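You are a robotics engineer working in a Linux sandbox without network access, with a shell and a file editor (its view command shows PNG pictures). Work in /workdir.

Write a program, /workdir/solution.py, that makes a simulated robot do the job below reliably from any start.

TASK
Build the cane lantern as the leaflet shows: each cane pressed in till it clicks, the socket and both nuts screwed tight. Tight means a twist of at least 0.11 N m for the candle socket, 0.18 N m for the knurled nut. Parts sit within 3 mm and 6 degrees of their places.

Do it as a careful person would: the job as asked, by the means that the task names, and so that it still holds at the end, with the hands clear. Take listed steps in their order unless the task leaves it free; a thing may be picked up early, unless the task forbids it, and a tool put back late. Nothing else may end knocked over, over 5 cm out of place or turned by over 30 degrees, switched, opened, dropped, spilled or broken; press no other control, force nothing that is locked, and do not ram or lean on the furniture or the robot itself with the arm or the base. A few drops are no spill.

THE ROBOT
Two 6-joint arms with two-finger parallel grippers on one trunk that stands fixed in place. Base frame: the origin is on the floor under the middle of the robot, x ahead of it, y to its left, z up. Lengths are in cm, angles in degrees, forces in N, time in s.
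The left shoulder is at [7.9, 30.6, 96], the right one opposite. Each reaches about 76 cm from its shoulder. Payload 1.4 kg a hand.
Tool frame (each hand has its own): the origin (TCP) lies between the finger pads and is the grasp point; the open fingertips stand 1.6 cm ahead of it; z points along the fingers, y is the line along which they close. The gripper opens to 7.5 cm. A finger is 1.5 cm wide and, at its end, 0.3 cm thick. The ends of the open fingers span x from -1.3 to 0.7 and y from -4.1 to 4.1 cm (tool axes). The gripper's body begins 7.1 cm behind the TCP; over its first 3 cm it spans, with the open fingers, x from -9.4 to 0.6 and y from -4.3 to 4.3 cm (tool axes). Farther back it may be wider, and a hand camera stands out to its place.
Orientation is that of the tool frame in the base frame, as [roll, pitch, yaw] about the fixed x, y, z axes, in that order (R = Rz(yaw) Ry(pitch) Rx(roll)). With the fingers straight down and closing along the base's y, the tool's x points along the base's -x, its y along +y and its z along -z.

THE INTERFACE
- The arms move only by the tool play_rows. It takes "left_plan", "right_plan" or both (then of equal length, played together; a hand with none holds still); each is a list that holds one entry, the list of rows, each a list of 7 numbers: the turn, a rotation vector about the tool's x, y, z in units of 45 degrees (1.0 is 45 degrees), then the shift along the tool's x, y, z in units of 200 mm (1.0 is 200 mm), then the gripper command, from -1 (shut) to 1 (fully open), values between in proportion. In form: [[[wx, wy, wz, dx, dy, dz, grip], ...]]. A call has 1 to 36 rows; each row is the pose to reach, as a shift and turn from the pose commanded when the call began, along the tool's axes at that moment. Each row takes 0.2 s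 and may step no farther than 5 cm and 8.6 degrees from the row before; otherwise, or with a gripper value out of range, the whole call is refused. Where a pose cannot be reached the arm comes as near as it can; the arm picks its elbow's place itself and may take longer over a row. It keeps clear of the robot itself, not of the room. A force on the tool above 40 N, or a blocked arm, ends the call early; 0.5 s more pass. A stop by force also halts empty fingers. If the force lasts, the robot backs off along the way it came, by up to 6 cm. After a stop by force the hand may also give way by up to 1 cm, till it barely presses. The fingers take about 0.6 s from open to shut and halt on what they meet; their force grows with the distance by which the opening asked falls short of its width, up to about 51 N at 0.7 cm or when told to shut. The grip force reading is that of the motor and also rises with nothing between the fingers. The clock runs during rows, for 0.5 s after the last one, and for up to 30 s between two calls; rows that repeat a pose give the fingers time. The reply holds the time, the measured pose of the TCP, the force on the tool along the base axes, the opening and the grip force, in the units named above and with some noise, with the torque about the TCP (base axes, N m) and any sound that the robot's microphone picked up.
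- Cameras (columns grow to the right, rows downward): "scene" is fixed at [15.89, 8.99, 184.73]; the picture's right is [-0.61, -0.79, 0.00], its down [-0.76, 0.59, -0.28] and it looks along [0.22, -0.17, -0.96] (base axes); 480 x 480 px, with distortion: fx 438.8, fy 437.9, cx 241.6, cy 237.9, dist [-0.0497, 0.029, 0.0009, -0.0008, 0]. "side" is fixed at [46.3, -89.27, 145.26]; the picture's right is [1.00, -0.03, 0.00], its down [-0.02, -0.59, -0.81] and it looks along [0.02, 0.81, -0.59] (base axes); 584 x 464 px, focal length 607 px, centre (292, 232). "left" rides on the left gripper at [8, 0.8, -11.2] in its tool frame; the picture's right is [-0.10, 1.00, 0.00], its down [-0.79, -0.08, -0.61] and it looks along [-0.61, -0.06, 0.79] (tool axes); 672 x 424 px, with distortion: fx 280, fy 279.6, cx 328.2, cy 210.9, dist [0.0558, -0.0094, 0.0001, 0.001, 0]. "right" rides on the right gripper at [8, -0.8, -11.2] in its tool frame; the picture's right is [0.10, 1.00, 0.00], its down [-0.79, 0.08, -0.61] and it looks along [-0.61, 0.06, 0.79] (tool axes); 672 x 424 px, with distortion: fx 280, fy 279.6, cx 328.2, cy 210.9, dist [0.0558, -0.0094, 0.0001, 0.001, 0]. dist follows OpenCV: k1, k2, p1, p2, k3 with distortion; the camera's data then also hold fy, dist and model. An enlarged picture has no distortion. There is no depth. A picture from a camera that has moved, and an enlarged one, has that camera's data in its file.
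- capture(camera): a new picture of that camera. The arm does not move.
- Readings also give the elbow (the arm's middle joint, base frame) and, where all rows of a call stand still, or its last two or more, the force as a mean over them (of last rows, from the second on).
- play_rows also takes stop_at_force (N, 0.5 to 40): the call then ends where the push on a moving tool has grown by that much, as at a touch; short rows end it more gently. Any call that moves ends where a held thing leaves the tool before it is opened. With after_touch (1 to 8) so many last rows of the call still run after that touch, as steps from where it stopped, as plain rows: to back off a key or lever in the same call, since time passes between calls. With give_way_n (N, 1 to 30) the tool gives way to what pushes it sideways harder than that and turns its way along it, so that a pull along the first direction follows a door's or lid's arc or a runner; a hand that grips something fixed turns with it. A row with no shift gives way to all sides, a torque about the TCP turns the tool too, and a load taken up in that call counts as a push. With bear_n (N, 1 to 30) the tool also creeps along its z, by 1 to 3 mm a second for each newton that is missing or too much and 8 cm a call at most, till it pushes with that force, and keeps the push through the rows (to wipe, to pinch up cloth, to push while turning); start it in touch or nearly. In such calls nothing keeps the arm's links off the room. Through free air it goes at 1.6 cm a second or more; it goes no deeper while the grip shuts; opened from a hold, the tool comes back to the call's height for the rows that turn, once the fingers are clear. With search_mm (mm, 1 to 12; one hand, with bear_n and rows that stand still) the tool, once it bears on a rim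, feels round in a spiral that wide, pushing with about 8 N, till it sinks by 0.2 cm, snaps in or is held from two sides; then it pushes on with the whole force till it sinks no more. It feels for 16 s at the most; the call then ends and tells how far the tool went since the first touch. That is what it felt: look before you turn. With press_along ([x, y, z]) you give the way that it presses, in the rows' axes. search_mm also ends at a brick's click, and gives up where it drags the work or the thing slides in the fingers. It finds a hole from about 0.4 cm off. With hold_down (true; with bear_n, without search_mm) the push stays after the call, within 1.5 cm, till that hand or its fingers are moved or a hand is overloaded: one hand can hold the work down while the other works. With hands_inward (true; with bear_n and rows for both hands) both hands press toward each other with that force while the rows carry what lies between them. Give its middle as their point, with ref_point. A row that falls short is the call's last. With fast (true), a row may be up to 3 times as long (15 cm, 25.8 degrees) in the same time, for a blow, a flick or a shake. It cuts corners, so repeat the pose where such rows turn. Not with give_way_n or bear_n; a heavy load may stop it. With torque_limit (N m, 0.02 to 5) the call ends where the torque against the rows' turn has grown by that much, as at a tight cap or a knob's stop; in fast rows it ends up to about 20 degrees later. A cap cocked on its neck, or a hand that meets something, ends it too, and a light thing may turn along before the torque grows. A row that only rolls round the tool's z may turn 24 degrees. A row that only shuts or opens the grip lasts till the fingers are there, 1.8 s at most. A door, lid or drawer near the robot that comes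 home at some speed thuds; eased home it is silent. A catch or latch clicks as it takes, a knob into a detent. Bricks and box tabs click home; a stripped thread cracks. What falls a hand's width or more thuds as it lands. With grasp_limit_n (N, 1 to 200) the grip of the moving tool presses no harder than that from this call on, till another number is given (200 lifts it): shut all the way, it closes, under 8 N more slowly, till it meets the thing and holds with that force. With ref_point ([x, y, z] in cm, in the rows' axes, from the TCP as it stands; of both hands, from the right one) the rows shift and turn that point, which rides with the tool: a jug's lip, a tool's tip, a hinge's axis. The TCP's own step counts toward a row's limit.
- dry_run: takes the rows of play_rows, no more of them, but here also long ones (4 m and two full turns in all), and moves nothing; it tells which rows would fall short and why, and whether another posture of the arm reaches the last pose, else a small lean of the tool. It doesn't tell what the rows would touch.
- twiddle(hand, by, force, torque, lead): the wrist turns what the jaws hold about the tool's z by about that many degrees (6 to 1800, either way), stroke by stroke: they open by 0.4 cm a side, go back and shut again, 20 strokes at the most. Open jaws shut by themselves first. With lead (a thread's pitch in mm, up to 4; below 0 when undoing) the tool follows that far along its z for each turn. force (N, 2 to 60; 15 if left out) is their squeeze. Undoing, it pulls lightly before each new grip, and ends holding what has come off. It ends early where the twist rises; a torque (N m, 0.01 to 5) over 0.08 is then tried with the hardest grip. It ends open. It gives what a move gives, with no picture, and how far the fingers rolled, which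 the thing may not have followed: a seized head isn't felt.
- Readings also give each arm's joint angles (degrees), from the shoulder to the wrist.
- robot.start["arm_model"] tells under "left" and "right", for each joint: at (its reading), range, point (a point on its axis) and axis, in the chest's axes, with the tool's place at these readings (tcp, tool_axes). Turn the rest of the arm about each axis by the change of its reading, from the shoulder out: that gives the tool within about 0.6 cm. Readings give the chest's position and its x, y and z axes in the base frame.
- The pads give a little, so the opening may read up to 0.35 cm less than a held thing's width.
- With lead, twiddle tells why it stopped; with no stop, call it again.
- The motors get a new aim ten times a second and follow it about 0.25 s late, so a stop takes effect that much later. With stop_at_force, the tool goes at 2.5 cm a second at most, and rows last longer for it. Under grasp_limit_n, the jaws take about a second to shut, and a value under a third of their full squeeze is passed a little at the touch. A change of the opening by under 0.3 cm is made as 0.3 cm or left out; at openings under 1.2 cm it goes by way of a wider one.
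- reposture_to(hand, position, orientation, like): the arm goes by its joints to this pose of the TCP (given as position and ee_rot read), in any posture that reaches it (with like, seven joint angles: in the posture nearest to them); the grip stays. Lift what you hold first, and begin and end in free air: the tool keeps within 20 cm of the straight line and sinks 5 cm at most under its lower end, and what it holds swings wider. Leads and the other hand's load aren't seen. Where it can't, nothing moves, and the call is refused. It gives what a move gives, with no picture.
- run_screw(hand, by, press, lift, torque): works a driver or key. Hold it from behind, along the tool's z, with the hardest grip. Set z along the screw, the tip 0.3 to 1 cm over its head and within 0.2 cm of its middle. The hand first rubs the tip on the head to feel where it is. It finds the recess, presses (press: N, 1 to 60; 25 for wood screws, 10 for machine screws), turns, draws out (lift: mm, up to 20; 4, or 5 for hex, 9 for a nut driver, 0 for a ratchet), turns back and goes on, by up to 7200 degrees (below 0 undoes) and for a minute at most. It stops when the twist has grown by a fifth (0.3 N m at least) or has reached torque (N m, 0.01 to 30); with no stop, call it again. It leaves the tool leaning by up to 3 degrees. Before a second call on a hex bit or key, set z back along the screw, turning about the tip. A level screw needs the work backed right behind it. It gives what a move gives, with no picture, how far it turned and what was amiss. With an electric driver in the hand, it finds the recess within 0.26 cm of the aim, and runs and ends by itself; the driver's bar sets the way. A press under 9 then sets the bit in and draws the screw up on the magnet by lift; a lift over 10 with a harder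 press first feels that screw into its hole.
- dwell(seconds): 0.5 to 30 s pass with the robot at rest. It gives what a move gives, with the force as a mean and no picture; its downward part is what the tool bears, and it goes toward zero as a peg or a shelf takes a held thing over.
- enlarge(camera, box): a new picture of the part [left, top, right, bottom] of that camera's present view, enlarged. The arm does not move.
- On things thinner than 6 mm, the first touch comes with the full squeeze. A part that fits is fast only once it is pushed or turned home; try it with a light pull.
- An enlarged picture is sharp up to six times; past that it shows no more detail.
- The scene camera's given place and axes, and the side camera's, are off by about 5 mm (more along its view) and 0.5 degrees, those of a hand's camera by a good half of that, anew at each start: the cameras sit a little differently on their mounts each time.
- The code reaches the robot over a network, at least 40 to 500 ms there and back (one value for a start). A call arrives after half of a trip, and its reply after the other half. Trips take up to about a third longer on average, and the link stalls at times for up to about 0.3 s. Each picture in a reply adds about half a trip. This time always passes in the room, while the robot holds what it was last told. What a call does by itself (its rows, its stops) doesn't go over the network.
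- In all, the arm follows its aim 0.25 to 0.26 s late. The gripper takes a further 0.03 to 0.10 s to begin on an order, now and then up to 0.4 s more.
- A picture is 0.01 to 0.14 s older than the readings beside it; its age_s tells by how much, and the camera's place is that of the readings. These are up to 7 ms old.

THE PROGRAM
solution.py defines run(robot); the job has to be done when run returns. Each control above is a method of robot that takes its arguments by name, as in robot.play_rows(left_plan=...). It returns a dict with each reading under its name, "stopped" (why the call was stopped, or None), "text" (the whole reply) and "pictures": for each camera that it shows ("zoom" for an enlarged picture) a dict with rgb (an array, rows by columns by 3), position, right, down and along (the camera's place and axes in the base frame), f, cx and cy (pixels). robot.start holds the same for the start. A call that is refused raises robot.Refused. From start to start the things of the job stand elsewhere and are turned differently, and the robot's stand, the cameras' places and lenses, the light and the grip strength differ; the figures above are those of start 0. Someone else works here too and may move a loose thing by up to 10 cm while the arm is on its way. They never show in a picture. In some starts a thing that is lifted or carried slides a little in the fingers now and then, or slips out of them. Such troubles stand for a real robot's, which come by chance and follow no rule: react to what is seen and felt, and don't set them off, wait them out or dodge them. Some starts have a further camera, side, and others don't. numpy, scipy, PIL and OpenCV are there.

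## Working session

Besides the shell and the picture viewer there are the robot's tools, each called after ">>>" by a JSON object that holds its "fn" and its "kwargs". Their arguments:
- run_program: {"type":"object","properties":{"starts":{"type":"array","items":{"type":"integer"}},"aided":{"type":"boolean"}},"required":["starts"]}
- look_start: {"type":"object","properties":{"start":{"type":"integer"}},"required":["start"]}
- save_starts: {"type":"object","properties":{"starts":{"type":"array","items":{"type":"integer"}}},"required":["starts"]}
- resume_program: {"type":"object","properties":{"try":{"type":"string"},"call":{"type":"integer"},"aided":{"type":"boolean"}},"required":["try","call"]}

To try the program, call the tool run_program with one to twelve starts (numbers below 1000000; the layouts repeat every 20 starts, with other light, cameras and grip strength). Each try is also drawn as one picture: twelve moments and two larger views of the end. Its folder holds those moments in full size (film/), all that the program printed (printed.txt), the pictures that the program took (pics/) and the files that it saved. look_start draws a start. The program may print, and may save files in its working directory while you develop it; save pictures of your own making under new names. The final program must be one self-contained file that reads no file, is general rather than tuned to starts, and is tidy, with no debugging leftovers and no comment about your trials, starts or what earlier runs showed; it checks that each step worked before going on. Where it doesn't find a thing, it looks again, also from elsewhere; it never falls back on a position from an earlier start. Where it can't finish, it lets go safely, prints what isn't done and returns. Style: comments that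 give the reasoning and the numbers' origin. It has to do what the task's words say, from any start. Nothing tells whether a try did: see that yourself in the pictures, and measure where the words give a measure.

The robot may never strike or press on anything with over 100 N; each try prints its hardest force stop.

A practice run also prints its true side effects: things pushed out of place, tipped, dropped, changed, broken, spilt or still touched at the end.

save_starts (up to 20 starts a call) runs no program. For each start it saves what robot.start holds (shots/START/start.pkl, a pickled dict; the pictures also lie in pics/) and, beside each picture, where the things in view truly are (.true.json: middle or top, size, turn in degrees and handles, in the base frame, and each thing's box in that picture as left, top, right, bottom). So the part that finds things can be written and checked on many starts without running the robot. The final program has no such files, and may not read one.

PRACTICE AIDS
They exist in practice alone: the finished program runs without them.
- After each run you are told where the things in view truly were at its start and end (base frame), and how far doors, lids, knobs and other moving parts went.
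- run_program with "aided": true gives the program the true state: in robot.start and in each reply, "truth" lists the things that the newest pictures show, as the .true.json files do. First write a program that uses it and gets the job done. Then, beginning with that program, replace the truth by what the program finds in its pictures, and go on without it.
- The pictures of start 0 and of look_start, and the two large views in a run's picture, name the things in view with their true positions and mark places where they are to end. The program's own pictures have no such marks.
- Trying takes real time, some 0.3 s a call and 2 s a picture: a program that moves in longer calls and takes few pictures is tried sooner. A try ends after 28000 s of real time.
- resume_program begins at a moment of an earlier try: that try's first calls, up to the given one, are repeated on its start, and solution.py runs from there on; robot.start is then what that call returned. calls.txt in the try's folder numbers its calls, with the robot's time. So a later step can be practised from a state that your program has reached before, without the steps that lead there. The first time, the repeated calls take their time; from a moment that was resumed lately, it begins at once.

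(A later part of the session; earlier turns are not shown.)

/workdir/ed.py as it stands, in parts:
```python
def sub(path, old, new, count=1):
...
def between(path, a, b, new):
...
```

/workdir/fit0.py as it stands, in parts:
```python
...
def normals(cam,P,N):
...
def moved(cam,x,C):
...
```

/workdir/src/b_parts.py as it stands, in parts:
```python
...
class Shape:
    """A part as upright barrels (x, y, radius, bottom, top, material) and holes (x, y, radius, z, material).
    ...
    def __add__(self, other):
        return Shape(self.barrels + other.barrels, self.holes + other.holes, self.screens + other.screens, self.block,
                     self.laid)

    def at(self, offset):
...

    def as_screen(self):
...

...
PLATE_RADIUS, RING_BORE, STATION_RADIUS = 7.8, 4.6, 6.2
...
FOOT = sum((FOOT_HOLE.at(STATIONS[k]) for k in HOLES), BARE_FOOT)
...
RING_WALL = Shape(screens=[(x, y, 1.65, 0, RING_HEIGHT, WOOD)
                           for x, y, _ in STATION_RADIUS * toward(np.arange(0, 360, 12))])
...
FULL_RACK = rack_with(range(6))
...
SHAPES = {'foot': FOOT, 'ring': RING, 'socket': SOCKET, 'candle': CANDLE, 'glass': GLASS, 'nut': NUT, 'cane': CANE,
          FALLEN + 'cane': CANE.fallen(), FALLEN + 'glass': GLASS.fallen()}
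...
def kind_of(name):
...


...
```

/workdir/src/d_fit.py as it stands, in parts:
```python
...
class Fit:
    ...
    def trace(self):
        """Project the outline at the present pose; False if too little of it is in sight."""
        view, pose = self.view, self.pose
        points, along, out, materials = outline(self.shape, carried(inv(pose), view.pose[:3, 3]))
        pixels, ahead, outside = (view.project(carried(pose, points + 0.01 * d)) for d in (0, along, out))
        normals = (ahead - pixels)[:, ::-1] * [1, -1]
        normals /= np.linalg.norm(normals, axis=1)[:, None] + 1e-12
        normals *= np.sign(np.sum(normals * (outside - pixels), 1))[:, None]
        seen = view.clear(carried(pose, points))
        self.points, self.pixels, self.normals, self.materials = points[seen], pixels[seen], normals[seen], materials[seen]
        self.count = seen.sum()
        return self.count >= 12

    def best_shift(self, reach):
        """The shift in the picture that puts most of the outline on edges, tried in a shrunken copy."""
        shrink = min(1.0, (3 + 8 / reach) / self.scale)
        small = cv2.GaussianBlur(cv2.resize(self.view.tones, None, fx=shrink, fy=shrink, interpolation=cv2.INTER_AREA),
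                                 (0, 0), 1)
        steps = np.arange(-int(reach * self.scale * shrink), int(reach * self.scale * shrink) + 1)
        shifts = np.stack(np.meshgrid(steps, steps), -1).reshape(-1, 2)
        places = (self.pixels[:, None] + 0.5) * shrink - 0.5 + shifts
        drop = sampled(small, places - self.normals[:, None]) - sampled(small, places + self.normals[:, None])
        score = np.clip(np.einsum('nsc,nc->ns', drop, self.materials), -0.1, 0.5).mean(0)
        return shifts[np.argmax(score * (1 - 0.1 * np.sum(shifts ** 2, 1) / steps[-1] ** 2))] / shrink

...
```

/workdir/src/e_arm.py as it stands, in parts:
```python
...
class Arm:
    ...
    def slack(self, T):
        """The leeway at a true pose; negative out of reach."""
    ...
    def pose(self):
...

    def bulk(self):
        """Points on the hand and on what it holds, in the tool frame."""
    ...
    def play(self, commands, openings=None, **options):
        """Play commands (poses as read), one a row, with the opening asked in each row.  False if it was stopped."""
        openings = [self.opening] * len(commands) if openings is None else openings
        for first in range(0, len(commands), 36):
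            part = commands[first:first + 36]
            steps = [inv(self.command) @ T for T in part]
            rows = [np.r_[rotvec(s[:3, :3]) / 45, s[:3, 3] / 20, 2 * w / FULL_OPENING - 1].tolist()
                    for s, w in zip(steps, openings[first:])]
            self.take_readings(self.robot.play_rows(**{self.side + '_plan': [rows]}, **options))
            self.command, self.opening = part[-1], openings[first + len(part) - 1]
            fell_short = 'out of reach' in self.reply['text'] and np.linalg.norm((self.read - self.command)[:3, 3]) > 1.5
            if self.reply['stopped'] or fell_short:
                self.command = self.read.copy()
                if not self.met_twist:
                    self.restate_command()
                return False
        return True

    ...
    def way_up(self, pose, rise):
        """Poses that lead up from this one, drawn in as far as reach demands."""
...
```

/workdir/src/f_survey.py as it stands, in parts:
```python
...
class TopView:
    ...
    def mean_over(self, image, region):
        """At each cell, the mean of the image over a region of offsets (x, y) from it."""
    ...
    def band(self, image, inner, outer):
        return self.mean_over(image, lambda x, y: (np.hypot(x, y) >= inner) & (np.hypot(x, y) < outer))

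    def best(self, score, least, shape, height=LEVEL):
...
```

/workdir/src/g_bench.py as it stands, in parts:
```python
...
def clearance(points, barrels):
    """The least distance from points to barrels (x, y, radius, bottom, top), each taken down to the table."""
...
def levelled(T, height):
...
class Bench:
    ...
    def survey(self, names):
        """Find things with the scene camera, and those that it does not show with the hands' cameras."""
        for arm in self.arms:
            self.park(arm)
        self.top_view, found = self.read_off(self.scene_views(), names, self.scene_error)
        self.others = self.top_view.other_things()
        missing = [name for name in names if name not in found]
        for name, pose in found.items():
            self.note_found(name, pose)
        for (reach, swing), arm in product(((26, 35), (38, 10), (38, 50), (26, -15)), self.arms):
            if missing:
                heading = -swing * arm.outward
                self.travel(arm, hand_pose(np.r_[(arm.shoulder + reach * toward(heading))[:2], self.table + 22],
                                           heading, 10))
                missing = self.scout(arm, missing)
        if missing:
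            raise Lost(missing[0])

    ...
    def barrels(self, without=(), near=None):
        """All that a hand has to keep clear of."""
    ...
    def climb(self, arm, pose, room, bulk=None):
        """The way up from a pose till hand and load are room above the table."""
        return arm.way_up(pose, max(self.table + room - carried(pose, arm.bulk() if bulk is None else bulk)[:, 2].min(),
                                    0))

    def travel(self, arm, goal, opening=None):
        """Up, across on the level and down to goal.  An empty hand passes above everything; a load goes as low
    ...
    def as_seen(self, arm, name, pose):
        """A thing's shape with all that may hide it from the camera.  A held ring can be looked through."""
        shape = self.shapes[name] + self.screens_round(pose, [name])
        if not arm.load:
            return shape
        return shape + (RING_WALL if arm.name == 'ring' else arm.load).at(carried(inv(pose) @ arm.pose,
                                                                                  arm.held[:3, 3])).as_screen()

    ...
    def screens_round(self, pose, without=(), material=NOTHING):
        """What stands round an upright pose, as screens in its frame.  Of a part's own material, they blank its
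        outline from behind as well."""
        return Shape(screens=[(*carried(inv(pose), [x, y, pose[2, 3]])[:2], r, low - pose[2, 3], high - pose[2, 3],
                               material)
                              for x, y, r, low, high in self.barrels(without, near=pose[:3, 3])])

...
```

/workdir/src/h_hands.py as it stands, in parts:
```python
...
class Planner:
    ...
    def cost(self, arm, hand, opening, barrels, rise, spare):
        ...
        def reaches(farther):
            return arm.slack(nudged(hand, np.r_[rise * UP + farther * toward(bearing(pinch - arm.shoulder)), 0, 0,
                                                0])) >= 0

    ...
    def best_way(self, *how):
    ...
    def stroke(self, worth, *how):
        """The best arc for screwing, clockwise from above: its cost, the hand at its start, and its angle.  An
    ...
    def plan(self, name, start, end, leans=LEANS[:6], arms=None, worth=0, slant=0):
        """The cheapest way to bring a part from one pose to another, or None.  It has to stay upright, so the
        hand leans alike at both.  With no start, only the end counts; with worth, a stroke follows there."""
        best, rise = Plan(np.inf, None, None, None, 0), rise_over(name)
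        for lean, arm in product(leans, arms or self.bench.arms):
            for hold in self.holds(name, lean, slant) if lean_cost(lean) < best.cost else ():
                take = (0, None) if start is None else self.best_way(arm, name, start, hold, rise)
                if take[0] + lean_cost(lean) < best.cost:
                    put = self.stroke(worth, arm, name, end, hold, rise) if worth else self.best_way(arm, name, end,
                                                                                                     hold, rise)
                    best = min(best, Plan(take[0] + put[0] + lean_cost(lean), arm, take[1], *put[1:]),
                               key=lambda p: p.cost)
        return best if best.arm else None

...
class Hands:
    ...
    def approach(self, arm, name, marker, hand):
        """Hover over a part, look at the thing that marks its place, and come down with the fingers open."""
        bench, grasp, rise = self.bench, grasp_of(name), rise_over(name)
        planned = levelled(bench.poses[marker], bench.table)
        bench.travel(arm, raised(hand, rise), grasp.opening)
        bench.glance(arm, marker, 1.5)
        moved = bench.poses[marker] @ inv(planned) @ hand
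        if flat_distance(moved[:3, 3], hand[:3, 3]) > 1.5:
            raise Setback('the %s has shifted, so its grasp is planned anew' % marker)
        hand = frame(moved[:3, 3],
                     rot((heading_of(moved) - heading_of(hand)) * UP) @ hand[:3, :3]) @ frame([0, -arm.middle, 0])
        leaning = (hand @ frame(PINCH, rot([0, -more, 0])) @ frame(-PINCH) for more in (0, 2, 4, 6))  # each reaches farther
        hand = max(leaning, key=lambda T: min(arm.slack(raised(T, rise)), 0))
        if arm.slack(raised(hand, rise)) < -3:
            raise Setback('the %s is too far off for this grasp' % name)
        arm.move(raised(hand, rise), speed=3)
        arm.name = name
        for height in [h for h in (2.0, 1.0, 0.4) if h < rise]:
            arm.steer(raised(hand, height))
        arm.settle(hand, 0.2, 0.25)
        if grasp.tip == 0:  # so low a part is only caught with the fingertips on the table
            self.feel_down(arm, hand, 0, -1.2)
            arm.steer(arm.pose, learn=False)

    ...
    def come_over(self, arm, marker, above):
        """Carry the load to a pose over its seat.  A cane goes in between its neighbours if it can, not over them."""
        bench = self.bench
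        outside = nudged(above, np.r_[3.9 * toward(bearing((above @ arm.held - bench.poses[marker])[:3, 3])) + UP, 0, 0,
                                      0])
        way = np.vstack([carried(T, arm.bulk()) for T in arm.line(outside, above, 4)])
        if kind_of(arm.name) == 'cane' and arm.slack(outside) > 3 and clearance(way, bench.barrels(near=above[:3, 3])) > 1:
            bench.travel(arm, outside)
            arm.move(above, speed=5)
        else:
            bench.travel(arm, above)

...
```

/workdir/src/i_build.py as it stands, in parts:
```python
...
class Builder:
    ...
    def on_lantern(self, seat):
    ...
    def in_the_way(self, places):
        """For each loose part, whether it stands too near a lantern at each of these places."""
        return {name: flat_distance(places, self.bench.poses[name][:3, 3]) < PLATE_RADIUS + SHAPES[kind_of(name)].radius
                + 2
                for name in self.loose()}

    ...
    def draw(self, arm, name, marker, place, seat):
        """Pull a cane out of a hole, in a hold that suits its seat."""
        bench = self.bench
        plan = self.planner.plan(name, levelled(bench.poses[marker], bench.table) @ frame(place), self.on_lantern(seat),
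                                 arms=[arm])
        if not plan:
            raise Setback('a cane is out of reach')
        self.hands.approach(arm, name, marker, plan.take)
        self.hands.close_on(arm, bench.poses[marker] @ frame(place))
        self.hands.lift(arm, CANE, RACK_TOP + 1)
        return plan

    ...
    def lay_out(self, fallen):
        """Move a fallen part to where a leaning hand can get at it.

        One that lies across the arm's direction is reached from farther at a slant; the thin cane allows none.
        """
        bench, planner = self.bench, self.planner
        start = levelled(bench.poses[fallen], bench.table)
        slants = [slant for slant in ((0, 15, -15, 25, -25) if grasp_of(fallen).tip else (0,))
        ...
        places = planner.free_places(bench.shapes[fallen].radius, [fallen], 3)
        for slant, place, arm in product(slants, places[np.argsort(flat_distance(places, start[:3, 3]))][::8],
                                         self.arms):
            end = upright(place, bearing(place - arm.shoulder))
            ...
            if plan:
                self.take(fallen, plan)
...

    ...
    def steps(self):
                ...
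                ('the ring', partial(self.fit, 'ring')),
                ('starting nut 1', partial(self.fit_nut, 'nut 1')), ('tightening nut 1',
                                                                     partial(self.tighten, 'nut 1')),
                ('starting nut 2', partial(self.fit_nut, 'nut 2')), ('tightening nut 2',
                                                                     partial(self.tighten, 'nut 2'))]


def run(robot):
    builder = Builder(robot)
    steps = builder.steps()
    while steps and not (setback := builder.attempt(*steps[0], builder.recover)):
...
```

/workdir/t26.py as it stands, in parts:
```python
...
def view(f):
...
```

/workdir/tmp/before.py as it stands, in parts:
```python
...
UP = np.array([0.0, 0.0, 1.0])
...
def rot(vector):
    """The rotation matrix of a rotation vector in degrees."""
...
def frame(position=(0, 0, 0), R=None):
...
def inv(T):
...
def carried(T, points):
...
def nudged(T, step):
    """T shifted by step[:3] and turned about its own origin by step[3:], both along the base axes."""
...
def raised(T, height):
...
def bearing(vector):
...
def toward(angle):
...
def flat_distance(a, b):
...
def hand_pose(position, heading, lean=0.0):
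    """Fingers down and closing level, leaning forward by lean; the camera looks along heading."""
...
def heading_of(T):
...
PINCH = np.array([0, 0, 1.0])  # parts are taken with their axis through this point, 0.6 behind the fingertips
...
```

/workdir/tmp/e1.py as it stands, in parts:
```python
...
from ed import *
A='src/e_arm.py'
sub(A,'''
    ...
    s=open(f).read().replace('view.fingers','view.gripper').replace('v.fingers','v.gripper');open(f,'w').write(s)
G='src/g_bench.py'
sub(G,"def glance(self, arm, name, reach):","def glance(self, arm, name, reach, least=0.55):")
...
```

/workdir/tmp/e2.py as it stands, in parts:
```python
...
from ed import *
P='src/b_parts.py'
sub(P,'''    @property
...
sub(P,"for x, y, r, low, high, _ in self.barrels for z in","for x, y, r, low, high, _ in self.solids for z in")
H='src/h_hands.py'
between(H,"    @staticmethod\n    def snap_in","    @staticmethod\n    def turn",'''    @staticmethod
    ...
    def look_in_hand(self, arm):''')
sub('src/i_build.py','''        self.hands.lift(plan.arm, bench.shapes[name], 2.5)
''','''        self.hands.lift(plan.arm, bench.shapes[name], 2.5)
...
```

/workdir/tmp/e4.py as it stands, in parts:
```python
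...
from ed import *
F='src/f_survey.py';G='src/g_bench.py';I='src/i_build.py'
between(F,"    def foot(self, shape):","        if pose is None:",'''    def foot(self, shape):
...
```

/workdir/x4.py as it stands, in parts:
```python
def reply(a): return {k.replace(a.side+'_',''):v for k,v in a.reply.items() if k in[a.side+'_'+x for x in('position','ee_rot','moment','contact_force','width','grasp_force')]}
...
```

```bash
cd /workdir && python3 - <<'E'
from ed import *
sub('src/b_parts.py','''        return Shape(self.barrels + other.barrels, self.holes + other.holes, self.screens + other.screens, self.block,
                     self.laid)''','''        return Shape(self.barrels + other.barrels, self.holes + other.holes, self.screens + other.screens,
                     self.block, self.laid)''')
sub('src/d_fit.py','''        self.points, self.pixels, self.normals, self.materials = points[seen], pixels[seen], normals[seen], materials[seen]
''','''        self.points, self.materials = points[seen], materials[seen]
        self.pixels, self.normals = pixels[seen], normals[seen]
''')
sub('src/d_fit.py','''        small = cv2.GaussianBlur(cv2.resize(self.view.tones, None, fx=shrink, fy=shrink, interpolation=cv2.INTER_AREA),
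                                 (0, 0), 1)''','''        small = cv2.resize(self.view.tones, None, fx=shrink, fy=shrink, interpolation=cv2.INTER_AREA)
        small = cv2.GaussianBlur(small, (0, 0), 1)''')
sub('src/e_arm.py','''            fell_short = 'out of reach' in self.reply['text'] and np.linalg.norm((self.read - self.command)[:3, 3]) > 1.5
            if self.reply['stopped'] or fell_short:''','''            short_by = np.linalg.norm((self.read - self.command)[:3, 3])
            if self.reply['stopped'] or ('out of reach' in self.reply['text'] and short_by > 1.5):''')
sub('src/f_survey.py','''            return self.mean_over(image, lambda x,
                                  y: (np.abs(c * x + s * y) < length) & (np.abs(c * y - s * x) < width))''','''            return self.mean_over(image, lambda x, y: (abs(c * x + s * y) < length) & (abs(c * y - s * x) < width))''')
sub('src/g_bench.py','''                self.travel(arm, hand_pose(np.r_[(arm.shoulder + reach * toward(heading))[:2], self.table + 22],
                                           heading, 10))''','''                position = np.r_[(arm.shoulder + reach * toward(heading))[:2], self.table + 22]
                self.travel(arm, hand_pose(position, heading, 10))''')
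sub('src/g_bench.py','''        return arm.way_up(pose, max(self.table + room - carried(pose, arm.bulk() if bulk is None else bulk)[:, 2].min(),
                                    0))''','''        lowest = carried(pose, arm.bulk() if bulk is None else bulk)[:, 2].min()
        return arm.way_up(pose, max(self.table + room - lowest, 0))''')
sub('src/g_bench.py','''        return shape + (RING_WALL if arm.name == 'ring' else arm.load).at(carried(inv(pose) @ arm.pose,
                                                                                  arm.held[:3, 3])).as_screen()''','''        load = RING_WALL if arm.name == 'ring' else arm.load
        return shape + load.at(carried(inv(pose) @ arm.pose, arm.held[:3, 3])).as_screen()''')
sub('src/g_bench.py','''        return Shape(screens=[(*carried(inv(pose), [x, y, pose[2, 3]])[:2], r, low - pose[2, 3], high - pose[2, 3],
                               material)''','''        z = pose[2, 3]
        return Shape(screens=[(*carried(inv(pose), [x, y, z])[:2], r, low - z, high - z, material)''')
sub('src/h_hands.py','''            return arm.slack(nudged(hand, np.r_[rise * UP + farther * toward(bearing(pinch - arm.shoulder)), 0, 0,
                                                0])) >= 0''','''            shift = rise * UP + farther * toward(bearing(pinch - arm.shoulder))
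            return arm.slack(nudged(hand, np.r_[shift, 0, 0, 0])) >= 0''')
sub('src/h_hands.py','''                    put = self.stroke(worth, arm, name, end, hold, rise) if worth else self.best_way(arm, name, end,
                                                                                                     hold, rise)''','''                    how = arm, name, end, hold, rise
                    put = self.stroke(worth, *how) if worth else self.best_way(*how)''')
sub('src/h_hands.py','''        hand = frame(moved[:3, 3],
                     rot((heading_of(moved) - heading_of(hand)) * UP) @ hand[:3, :3]) @ frame([0, -arm.middle, 0])''','''        turn = rot((heading_of(moved) - heading_of(hand)) * UP)
        hand = frame(moved[:3, 3], turn @ hand[:3, :3]) @ frame([0, -arm.middle, 0])''')
sub('src/h_hands.py','''        outside = nudged(above, np.r_[3.9 * toward(bearing((above @ arm.held - bench.poses[marker])[:3, 3])) + UP, 0, 0,
                                      0])''','''        outward = toward(bearing((above @ arm.held - bench.poses[marker])[:3, 3]))
        outside = nudged(above, np.r_[3.9 * outward + UP, 0, 0, 0])''')
sub('src/h_hands.py','''        if kind_of(arm.name) == 'cane' and arm.slack(outside) > 3 and clearance(way, bench.barrels(near=above[:3, 3])) > 1:''','''        barrels = bench.barrels(near=above[:3, 3])
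        if kind_of(arm.name) == 'cane' and arm.slack(outside) > 3 and clearance(way, barrels) > 1:''')
sub('src/i_build.py','''        return {name: flat_distance(places, self.bench.poses[name][:3, 3]) < PLATE_RADIUS + SHAPES[kind_of(name)].radius
                + 2
''','''        poses = self.bench.poses
        return {name: flat_distance(places, poses[name][:3, 3]) < PLATE_RADIUS + SHAPES[kind_of(name)].radius + 2
''')
sub('src/i_build.py','''        plan = self.planner.plan(name, levelled(bench.poses[marker], bench.table) @ frame(place), self.on_lantern(seat),
                                 arms=[arm])''','''        start = levelled(bench.poses[marker], bench.table) @ frame(place)
        plan = self.planner.plan(name, start, self.on_lantern(seat), arms=[arm])''')
sub('src/i_build.py','''        for slant, place, arm in product(slants, places[np.argsort(flat_distance(places, start[:3, 3]))][::8],
                                         self.arms):''','''        nearest_first = places[np.argsort(flat_distance(places, start[:3, 3]))]
        for slant, place, arm in product(slants, nearest_first[::8], self.arms):''')
between('src/i_build.py',"                ('starting nut 1'","\n\ndef run(","""                ('starting nut 1', partial(self.fit_nut, 'nut 1')),
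                ('tightening nut 1', partial(self.tighten, 'nut 1')),
                ('starting nut 2', partial(self.fit_nut, 'nut 2')),
                ('tightening nut 2', partial(self.tighten, 'nut 2'))]
""")
E
bash mk.sh; awk 'length>120{print FILENAME":"FNR": "$0}' src/*.py
python3 - <<'E'
import ast,difflib
a,b=(ast.unparse(ast.parse(open(f).read())).splitlines() for f in('/workdir/tmp/before.py','/workdir/solution.py'))
print('\n'.join(l for l in difflib.unified_diff(a,b,n=0,lineterm='') if l[0] in'+-'))
E
python3 t49.py; timeout 300 python3 t23.py 16
```

```text
2145 solution.py
src/b_parts.py:40:         """This barrel on its side, with its foot toward +x.  For the room that it takes, it is a row of upright ones."""
src/g_bench.py:99:         self.shapes.update({'foot': FOOT, 'left rack': FULL_RACK, 'right rack': FULL_RACK})  # these change with the work
src/h_hands.py:5: LEANS = (0, 10, 20, 30, 38, 45, 50, 53, 55, 57, 60, 66, 72)  # leaning forward reaches farther, but sees and steers less well
src/h_hands.py:132:         leaning = (hand @ frame(PINCH, rot([0, -more, 0])) @ frame(-PINCH) for more in (0, 2, 4, 6))  # each reaches farther
src/h_hands.py:170:         """Bring a load from far out as near as there is room before it goes higher, so that it is in reach if it drops."""
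src/h_hands.py:324:         """Press a cane home.  Its click comes at 13 to 18 N if it stands straight; let go, it rights itself in its hole."""
src/i_build.py:249:         hand = raised(plan.put, 0.2)  # pressing sinks the fingertips that much, and rubbing on the ring would pass for twist
--- 
+++ 
-        self.points, self.pixels, self.normals, self.materials = (points[seen], pixels[seen], normals[seen], materials[seen])
+        self.points, self.materials = (points[seen], materials[seen])
+        self.pixels, self.normals = (pixels[seen], normals[seen])
-        small = cv2.GaussianBlur(cv2.resize(self.view.tones, None, fx=shrink, fy=shrink, interpolation=cv2.INTER_AREA), (0, 0), 1)
+        small = cv2.resize(self.view.tones, None, fx=shrink, fy=shrink, interpolation=cv2.INTER_AREA)
+        small = cv2.GaussianBlur(small, (0, 0), 1)
-            fell_short = 'out of reach' in self.reply['text'] and np.linalg.norm((self.read - self.command)[:3, 3]) > 1.5
-            if self.reply['stopped'] or fell_short:
+            short_by = np.linalg.norm((self.read - self.command)[:3, 3])
+            if self.reply['stopped'] or ('out of reach' in self.reply['text'] and short_by > 1.5):
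-            return self.mean_over(image, lambda x, y: (np.abs(c * x + s * y) < length) & (np.abs(c * y - s * x) < width))
+            return self.mean_over(image, lambda x, y: (abs(c * x + s * y) < length) & (abs(c * y - s * x) < width))
-                self.travel(arm, hand_pose(np.r_[(arm.shoulder + reach * toward(heading))[:2], self.table + 22], heading, 10))
+                position = np.r_[(arm.shoulder + reach * toward(heading))[:2], self.table + 22]
+                self.travel(arm, hand_pose(position, heading, 10))
-        return arm.way_up(pose, max(self.table + room - carried(pose, arm.bulk() if bulk is None else bulk)[:, 2].min(), 0))
+        lowest = carried(pose, arm.bulk() if bulk is None else bulk)[:, 2].min()
+        return arm.way_up(pose, max(self.table + room - lowest, 0))
-        return shape + (RING_WALL if arm.name == 'ring' else arm.load).at(carried(inv(pose) @ arm.pose, arm.held[:3, 3])).as_screen()
+        load = RING_WALL if arm.name == 'ring' else arm.load
+        return shape + load.at(carried(inv(pose) @ arm.pose, arm.held[:3, 3])).as_screen()
-        return Shape(screens=[(*carried(inv(pose), [x, y, pose[2, 3]])[:2], r, low - pose[2, 3], high - pose[2, 3], material) for x, y, r, low, high in self.barrels(without, near=pose[:3, 3])])
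+        z = pose[2, 3]
+        return Shape(screens=[(*carried(inv(pose), [x, y, z])[:2], r, low - z, high - z, material) for x, y, r, low, high in self.barrels(without, near=pose[:3, 3])])
-            return arm.slack(nudged(hand, np.r_[rise * UP + farther * toward(bearing(pinch - arm.shoulder)), 0, 0, 0])) >= 0
+            shift = rise * UP + farther * toward(bearing(pinch - arm.shoulder))
+            return arm.slack(nudged(hand, np.r_[shift, 0, 0, 0])) >= 0
-                    put = self.stroke(worth, arm, name, end, hold, rise) if worth else self.best_way(arm, name, end, hold, rise)
+                    how = (arm, name, end, hold, rise)
+                    put = self.stroke(worth, *how) if worth else self.best_way(*how)
-        hand = frame(moved[:3, 3], rot((heading_of(moved) - heading_of(hand)) * UP) @ hand[:3, :3]) @ frame([0, -arm.middle, 0])
+        turn = rot((heading_of(moved) - heading_of(hand)) * UP)
+        hand = frame(moved[:3, 3], turn @ hand[:3, :3]) @ frame([0, -arm.middle, 0])
-        outside = nudged(above, np.r_[3.9 * toward(bearing((above @ arm.held - bench.poses[marker])[:3, 3])) + UP, 0, 0, 0])
+        outward = toward(bearing((above @ arm.held - bench.poses[marker])[:3, 3]))
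+        outside = nudged(above, np.r_[3.9 * outward + UP, 0, 0, 0])
-        if kind_of(arm.name) == 'cane' and arm.slack(outside) > 3 and (clearance(way, bench.barrels(near=above[:3, 3])) > 1):
+        barrels = bench.barrels(near=above[:3, 3])
+        if kind_of(arm.name) == 'cane' and arm.slack(outside) > 3 and (clearance(way, barrels) > 1):
-        return {name: flat_distance(places, self.bench.poses[name][:3, 3]) < PLATE_RADIUS + SHAPES[kind_of(name)].radius + 2 for name in self.loose()}
+        poses = self.bench.poses
+        return {name: flat_distance(places, poses[name][:3, 3]) < PLATE_RADIUS + SHAPES[kind_of(name)].radius + 2 for name in self.loose()}
-        plan = self.planner.plan(name, levelled(bench.poses[marker], bench.table) @ frame(place), self.on_lantern(seat), arms=[arm])
+        start = levelled(bench.poses[marker], bench.table) @ frame(place)
+        plan = self.planner.plan(name, start, self.on_lantern(seat), arms=[arm])
-        for slant, place, arm in product(slants, places[np.argsort(flat_distance(places, start[:3, 3]))][::8], self.arms):
+        nearest_first = places[np.argsort(flat_distance(places, start[:3, 3]))]
+        for slant, place, arm in product(slants, nearest_first[::8], self.arms):
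take 8.097396694809056 right [ 68.34 -26.14  76.91] 62.0 46.92048285812905 y [-0.85  0.45 -0.26]
put (array([ 62.65, -24.9 ,  74.  ]), np.float64(5.151732687081644))
1.3343591690063477
[55. 44. 54.]
16 ft:r20/1.6 ->(44,-9,45) | st:r20/3.3a135 ce:r10/0.2 gs:r10/0.2 | 10/2 0/2 0/2 20/2 30/3 30/4 20/3 20/3 20/2 20/2 20/3 30/3 | rg:r0/2.6 n1:r38/3.0 ->(48,-25,0) n1:r0/1.9a105 Tr0/112 n2:l55/13.6 ->(51,12,0) n2:l10/0.6 ->(38,5,0) n2:r20/2.5a112 Tr20/112 109s
```

```bash
cd /workdir && cp solution.py tmp/before.py && python3 - <<'E'
from ed import *
sub('src/b_parts.py','This barrel on its side, with its foot toward +x.  For the room that it takes, it is a row of upright ones.','This barrel on its side, foot toward +x.  For the room that it takes, it is a row of upright ones.')
sub('src/g_bench.py',"        self.shapes.update({'foot': FOOT, 'left rack': FULL_RACK, 'right rack': FULL_RACK})  # these change with the work","        # The shapes of foot and racks change as the work goes on.\n        self.shapes.update({'foot': FOOT, 'left rack': FULL_RACK, 'right rack': FULL_RACK})")
sub('src/h_hands.py','LEANS = (0, 10, 20, 30, 38, 45, 50, 53, 55, 57, 60, 66, 72)  # leaning forward reaches farther, but sees and steers less well','# Leaning forward reaches farther, but sees and steers less well.\nLEANS = (0, 10, 20, 30, 38, 45, 50, 53, 55, 57, 60, 66, 72)')
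sub('src/h_hands.py','        leaning = (hand @ frame(PINCH, rot([0, -more, 0])) @ frame(-PINCH) for more in (0, 2, 4, 6))  # each reaches farther','        # The part may be farther off than it looked from afar; a little more lean makes up for that.\n        leaning = (hand @ frame(PINCH, rot([0, -more, 0])) @ frame(-PINCH) for more in (0, 2, 4, 6))')
sub('src/h_hands.py','Bring a load from far out as near as there is room before it goes higher, so that it is in reach if it drops.','Bring a far load as near as there is room before it goes higher, so that it is in reach if it drops.')
sub('src/h_hands.py','Press a cane home.  Its click comes at 13 to 18 N if it stands straight; let go, it rights itself in its hole.','Press a cane home.  It clicks at 13 to 18 N if it stands straight; let go, it rights itself in its hole.')
sub('src/i_build.py','        hand = raised(plan.put, 0.2)  # pressing sinks the fingertips that much, and rubbing on the ring would pass for twist','        # Pressing sinks the fingertips by 0.2, and their rubbing on the ring would pass for twist.\n        hand = raised(plan.put, 0.2)')
E
bash mk.sh; awk 'length>120' solution.py | wc -l; rm -rf tmp/src_051; cp -r src tmp/src_051; tail -14 solution.py; md5sum solution.py
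```

```text
2149 solution.py
0
                ('tightening nut 2', partial(self.tighten, 'nut 2'))]


def run(robot):
    builder = Builder(robot)
    steps = builder.steps()
    while steps and not (setback := builder.attempt(*steps[0], builder.recover)):
        steps.pop(0)
    if builder.attempt('drawing the hands clear', builder.withdraw, lambda _: None):
        print('The hands could not be drawn clear.')
    if steps:
        print('Stopped because %s.  Not done: %s.' % (setback, ', '.join(what for what, _ in steps)))
    else:
        print('The lantern is built.')
59375cc0fbb3021e0f5317484e9e71de  solution.py
```

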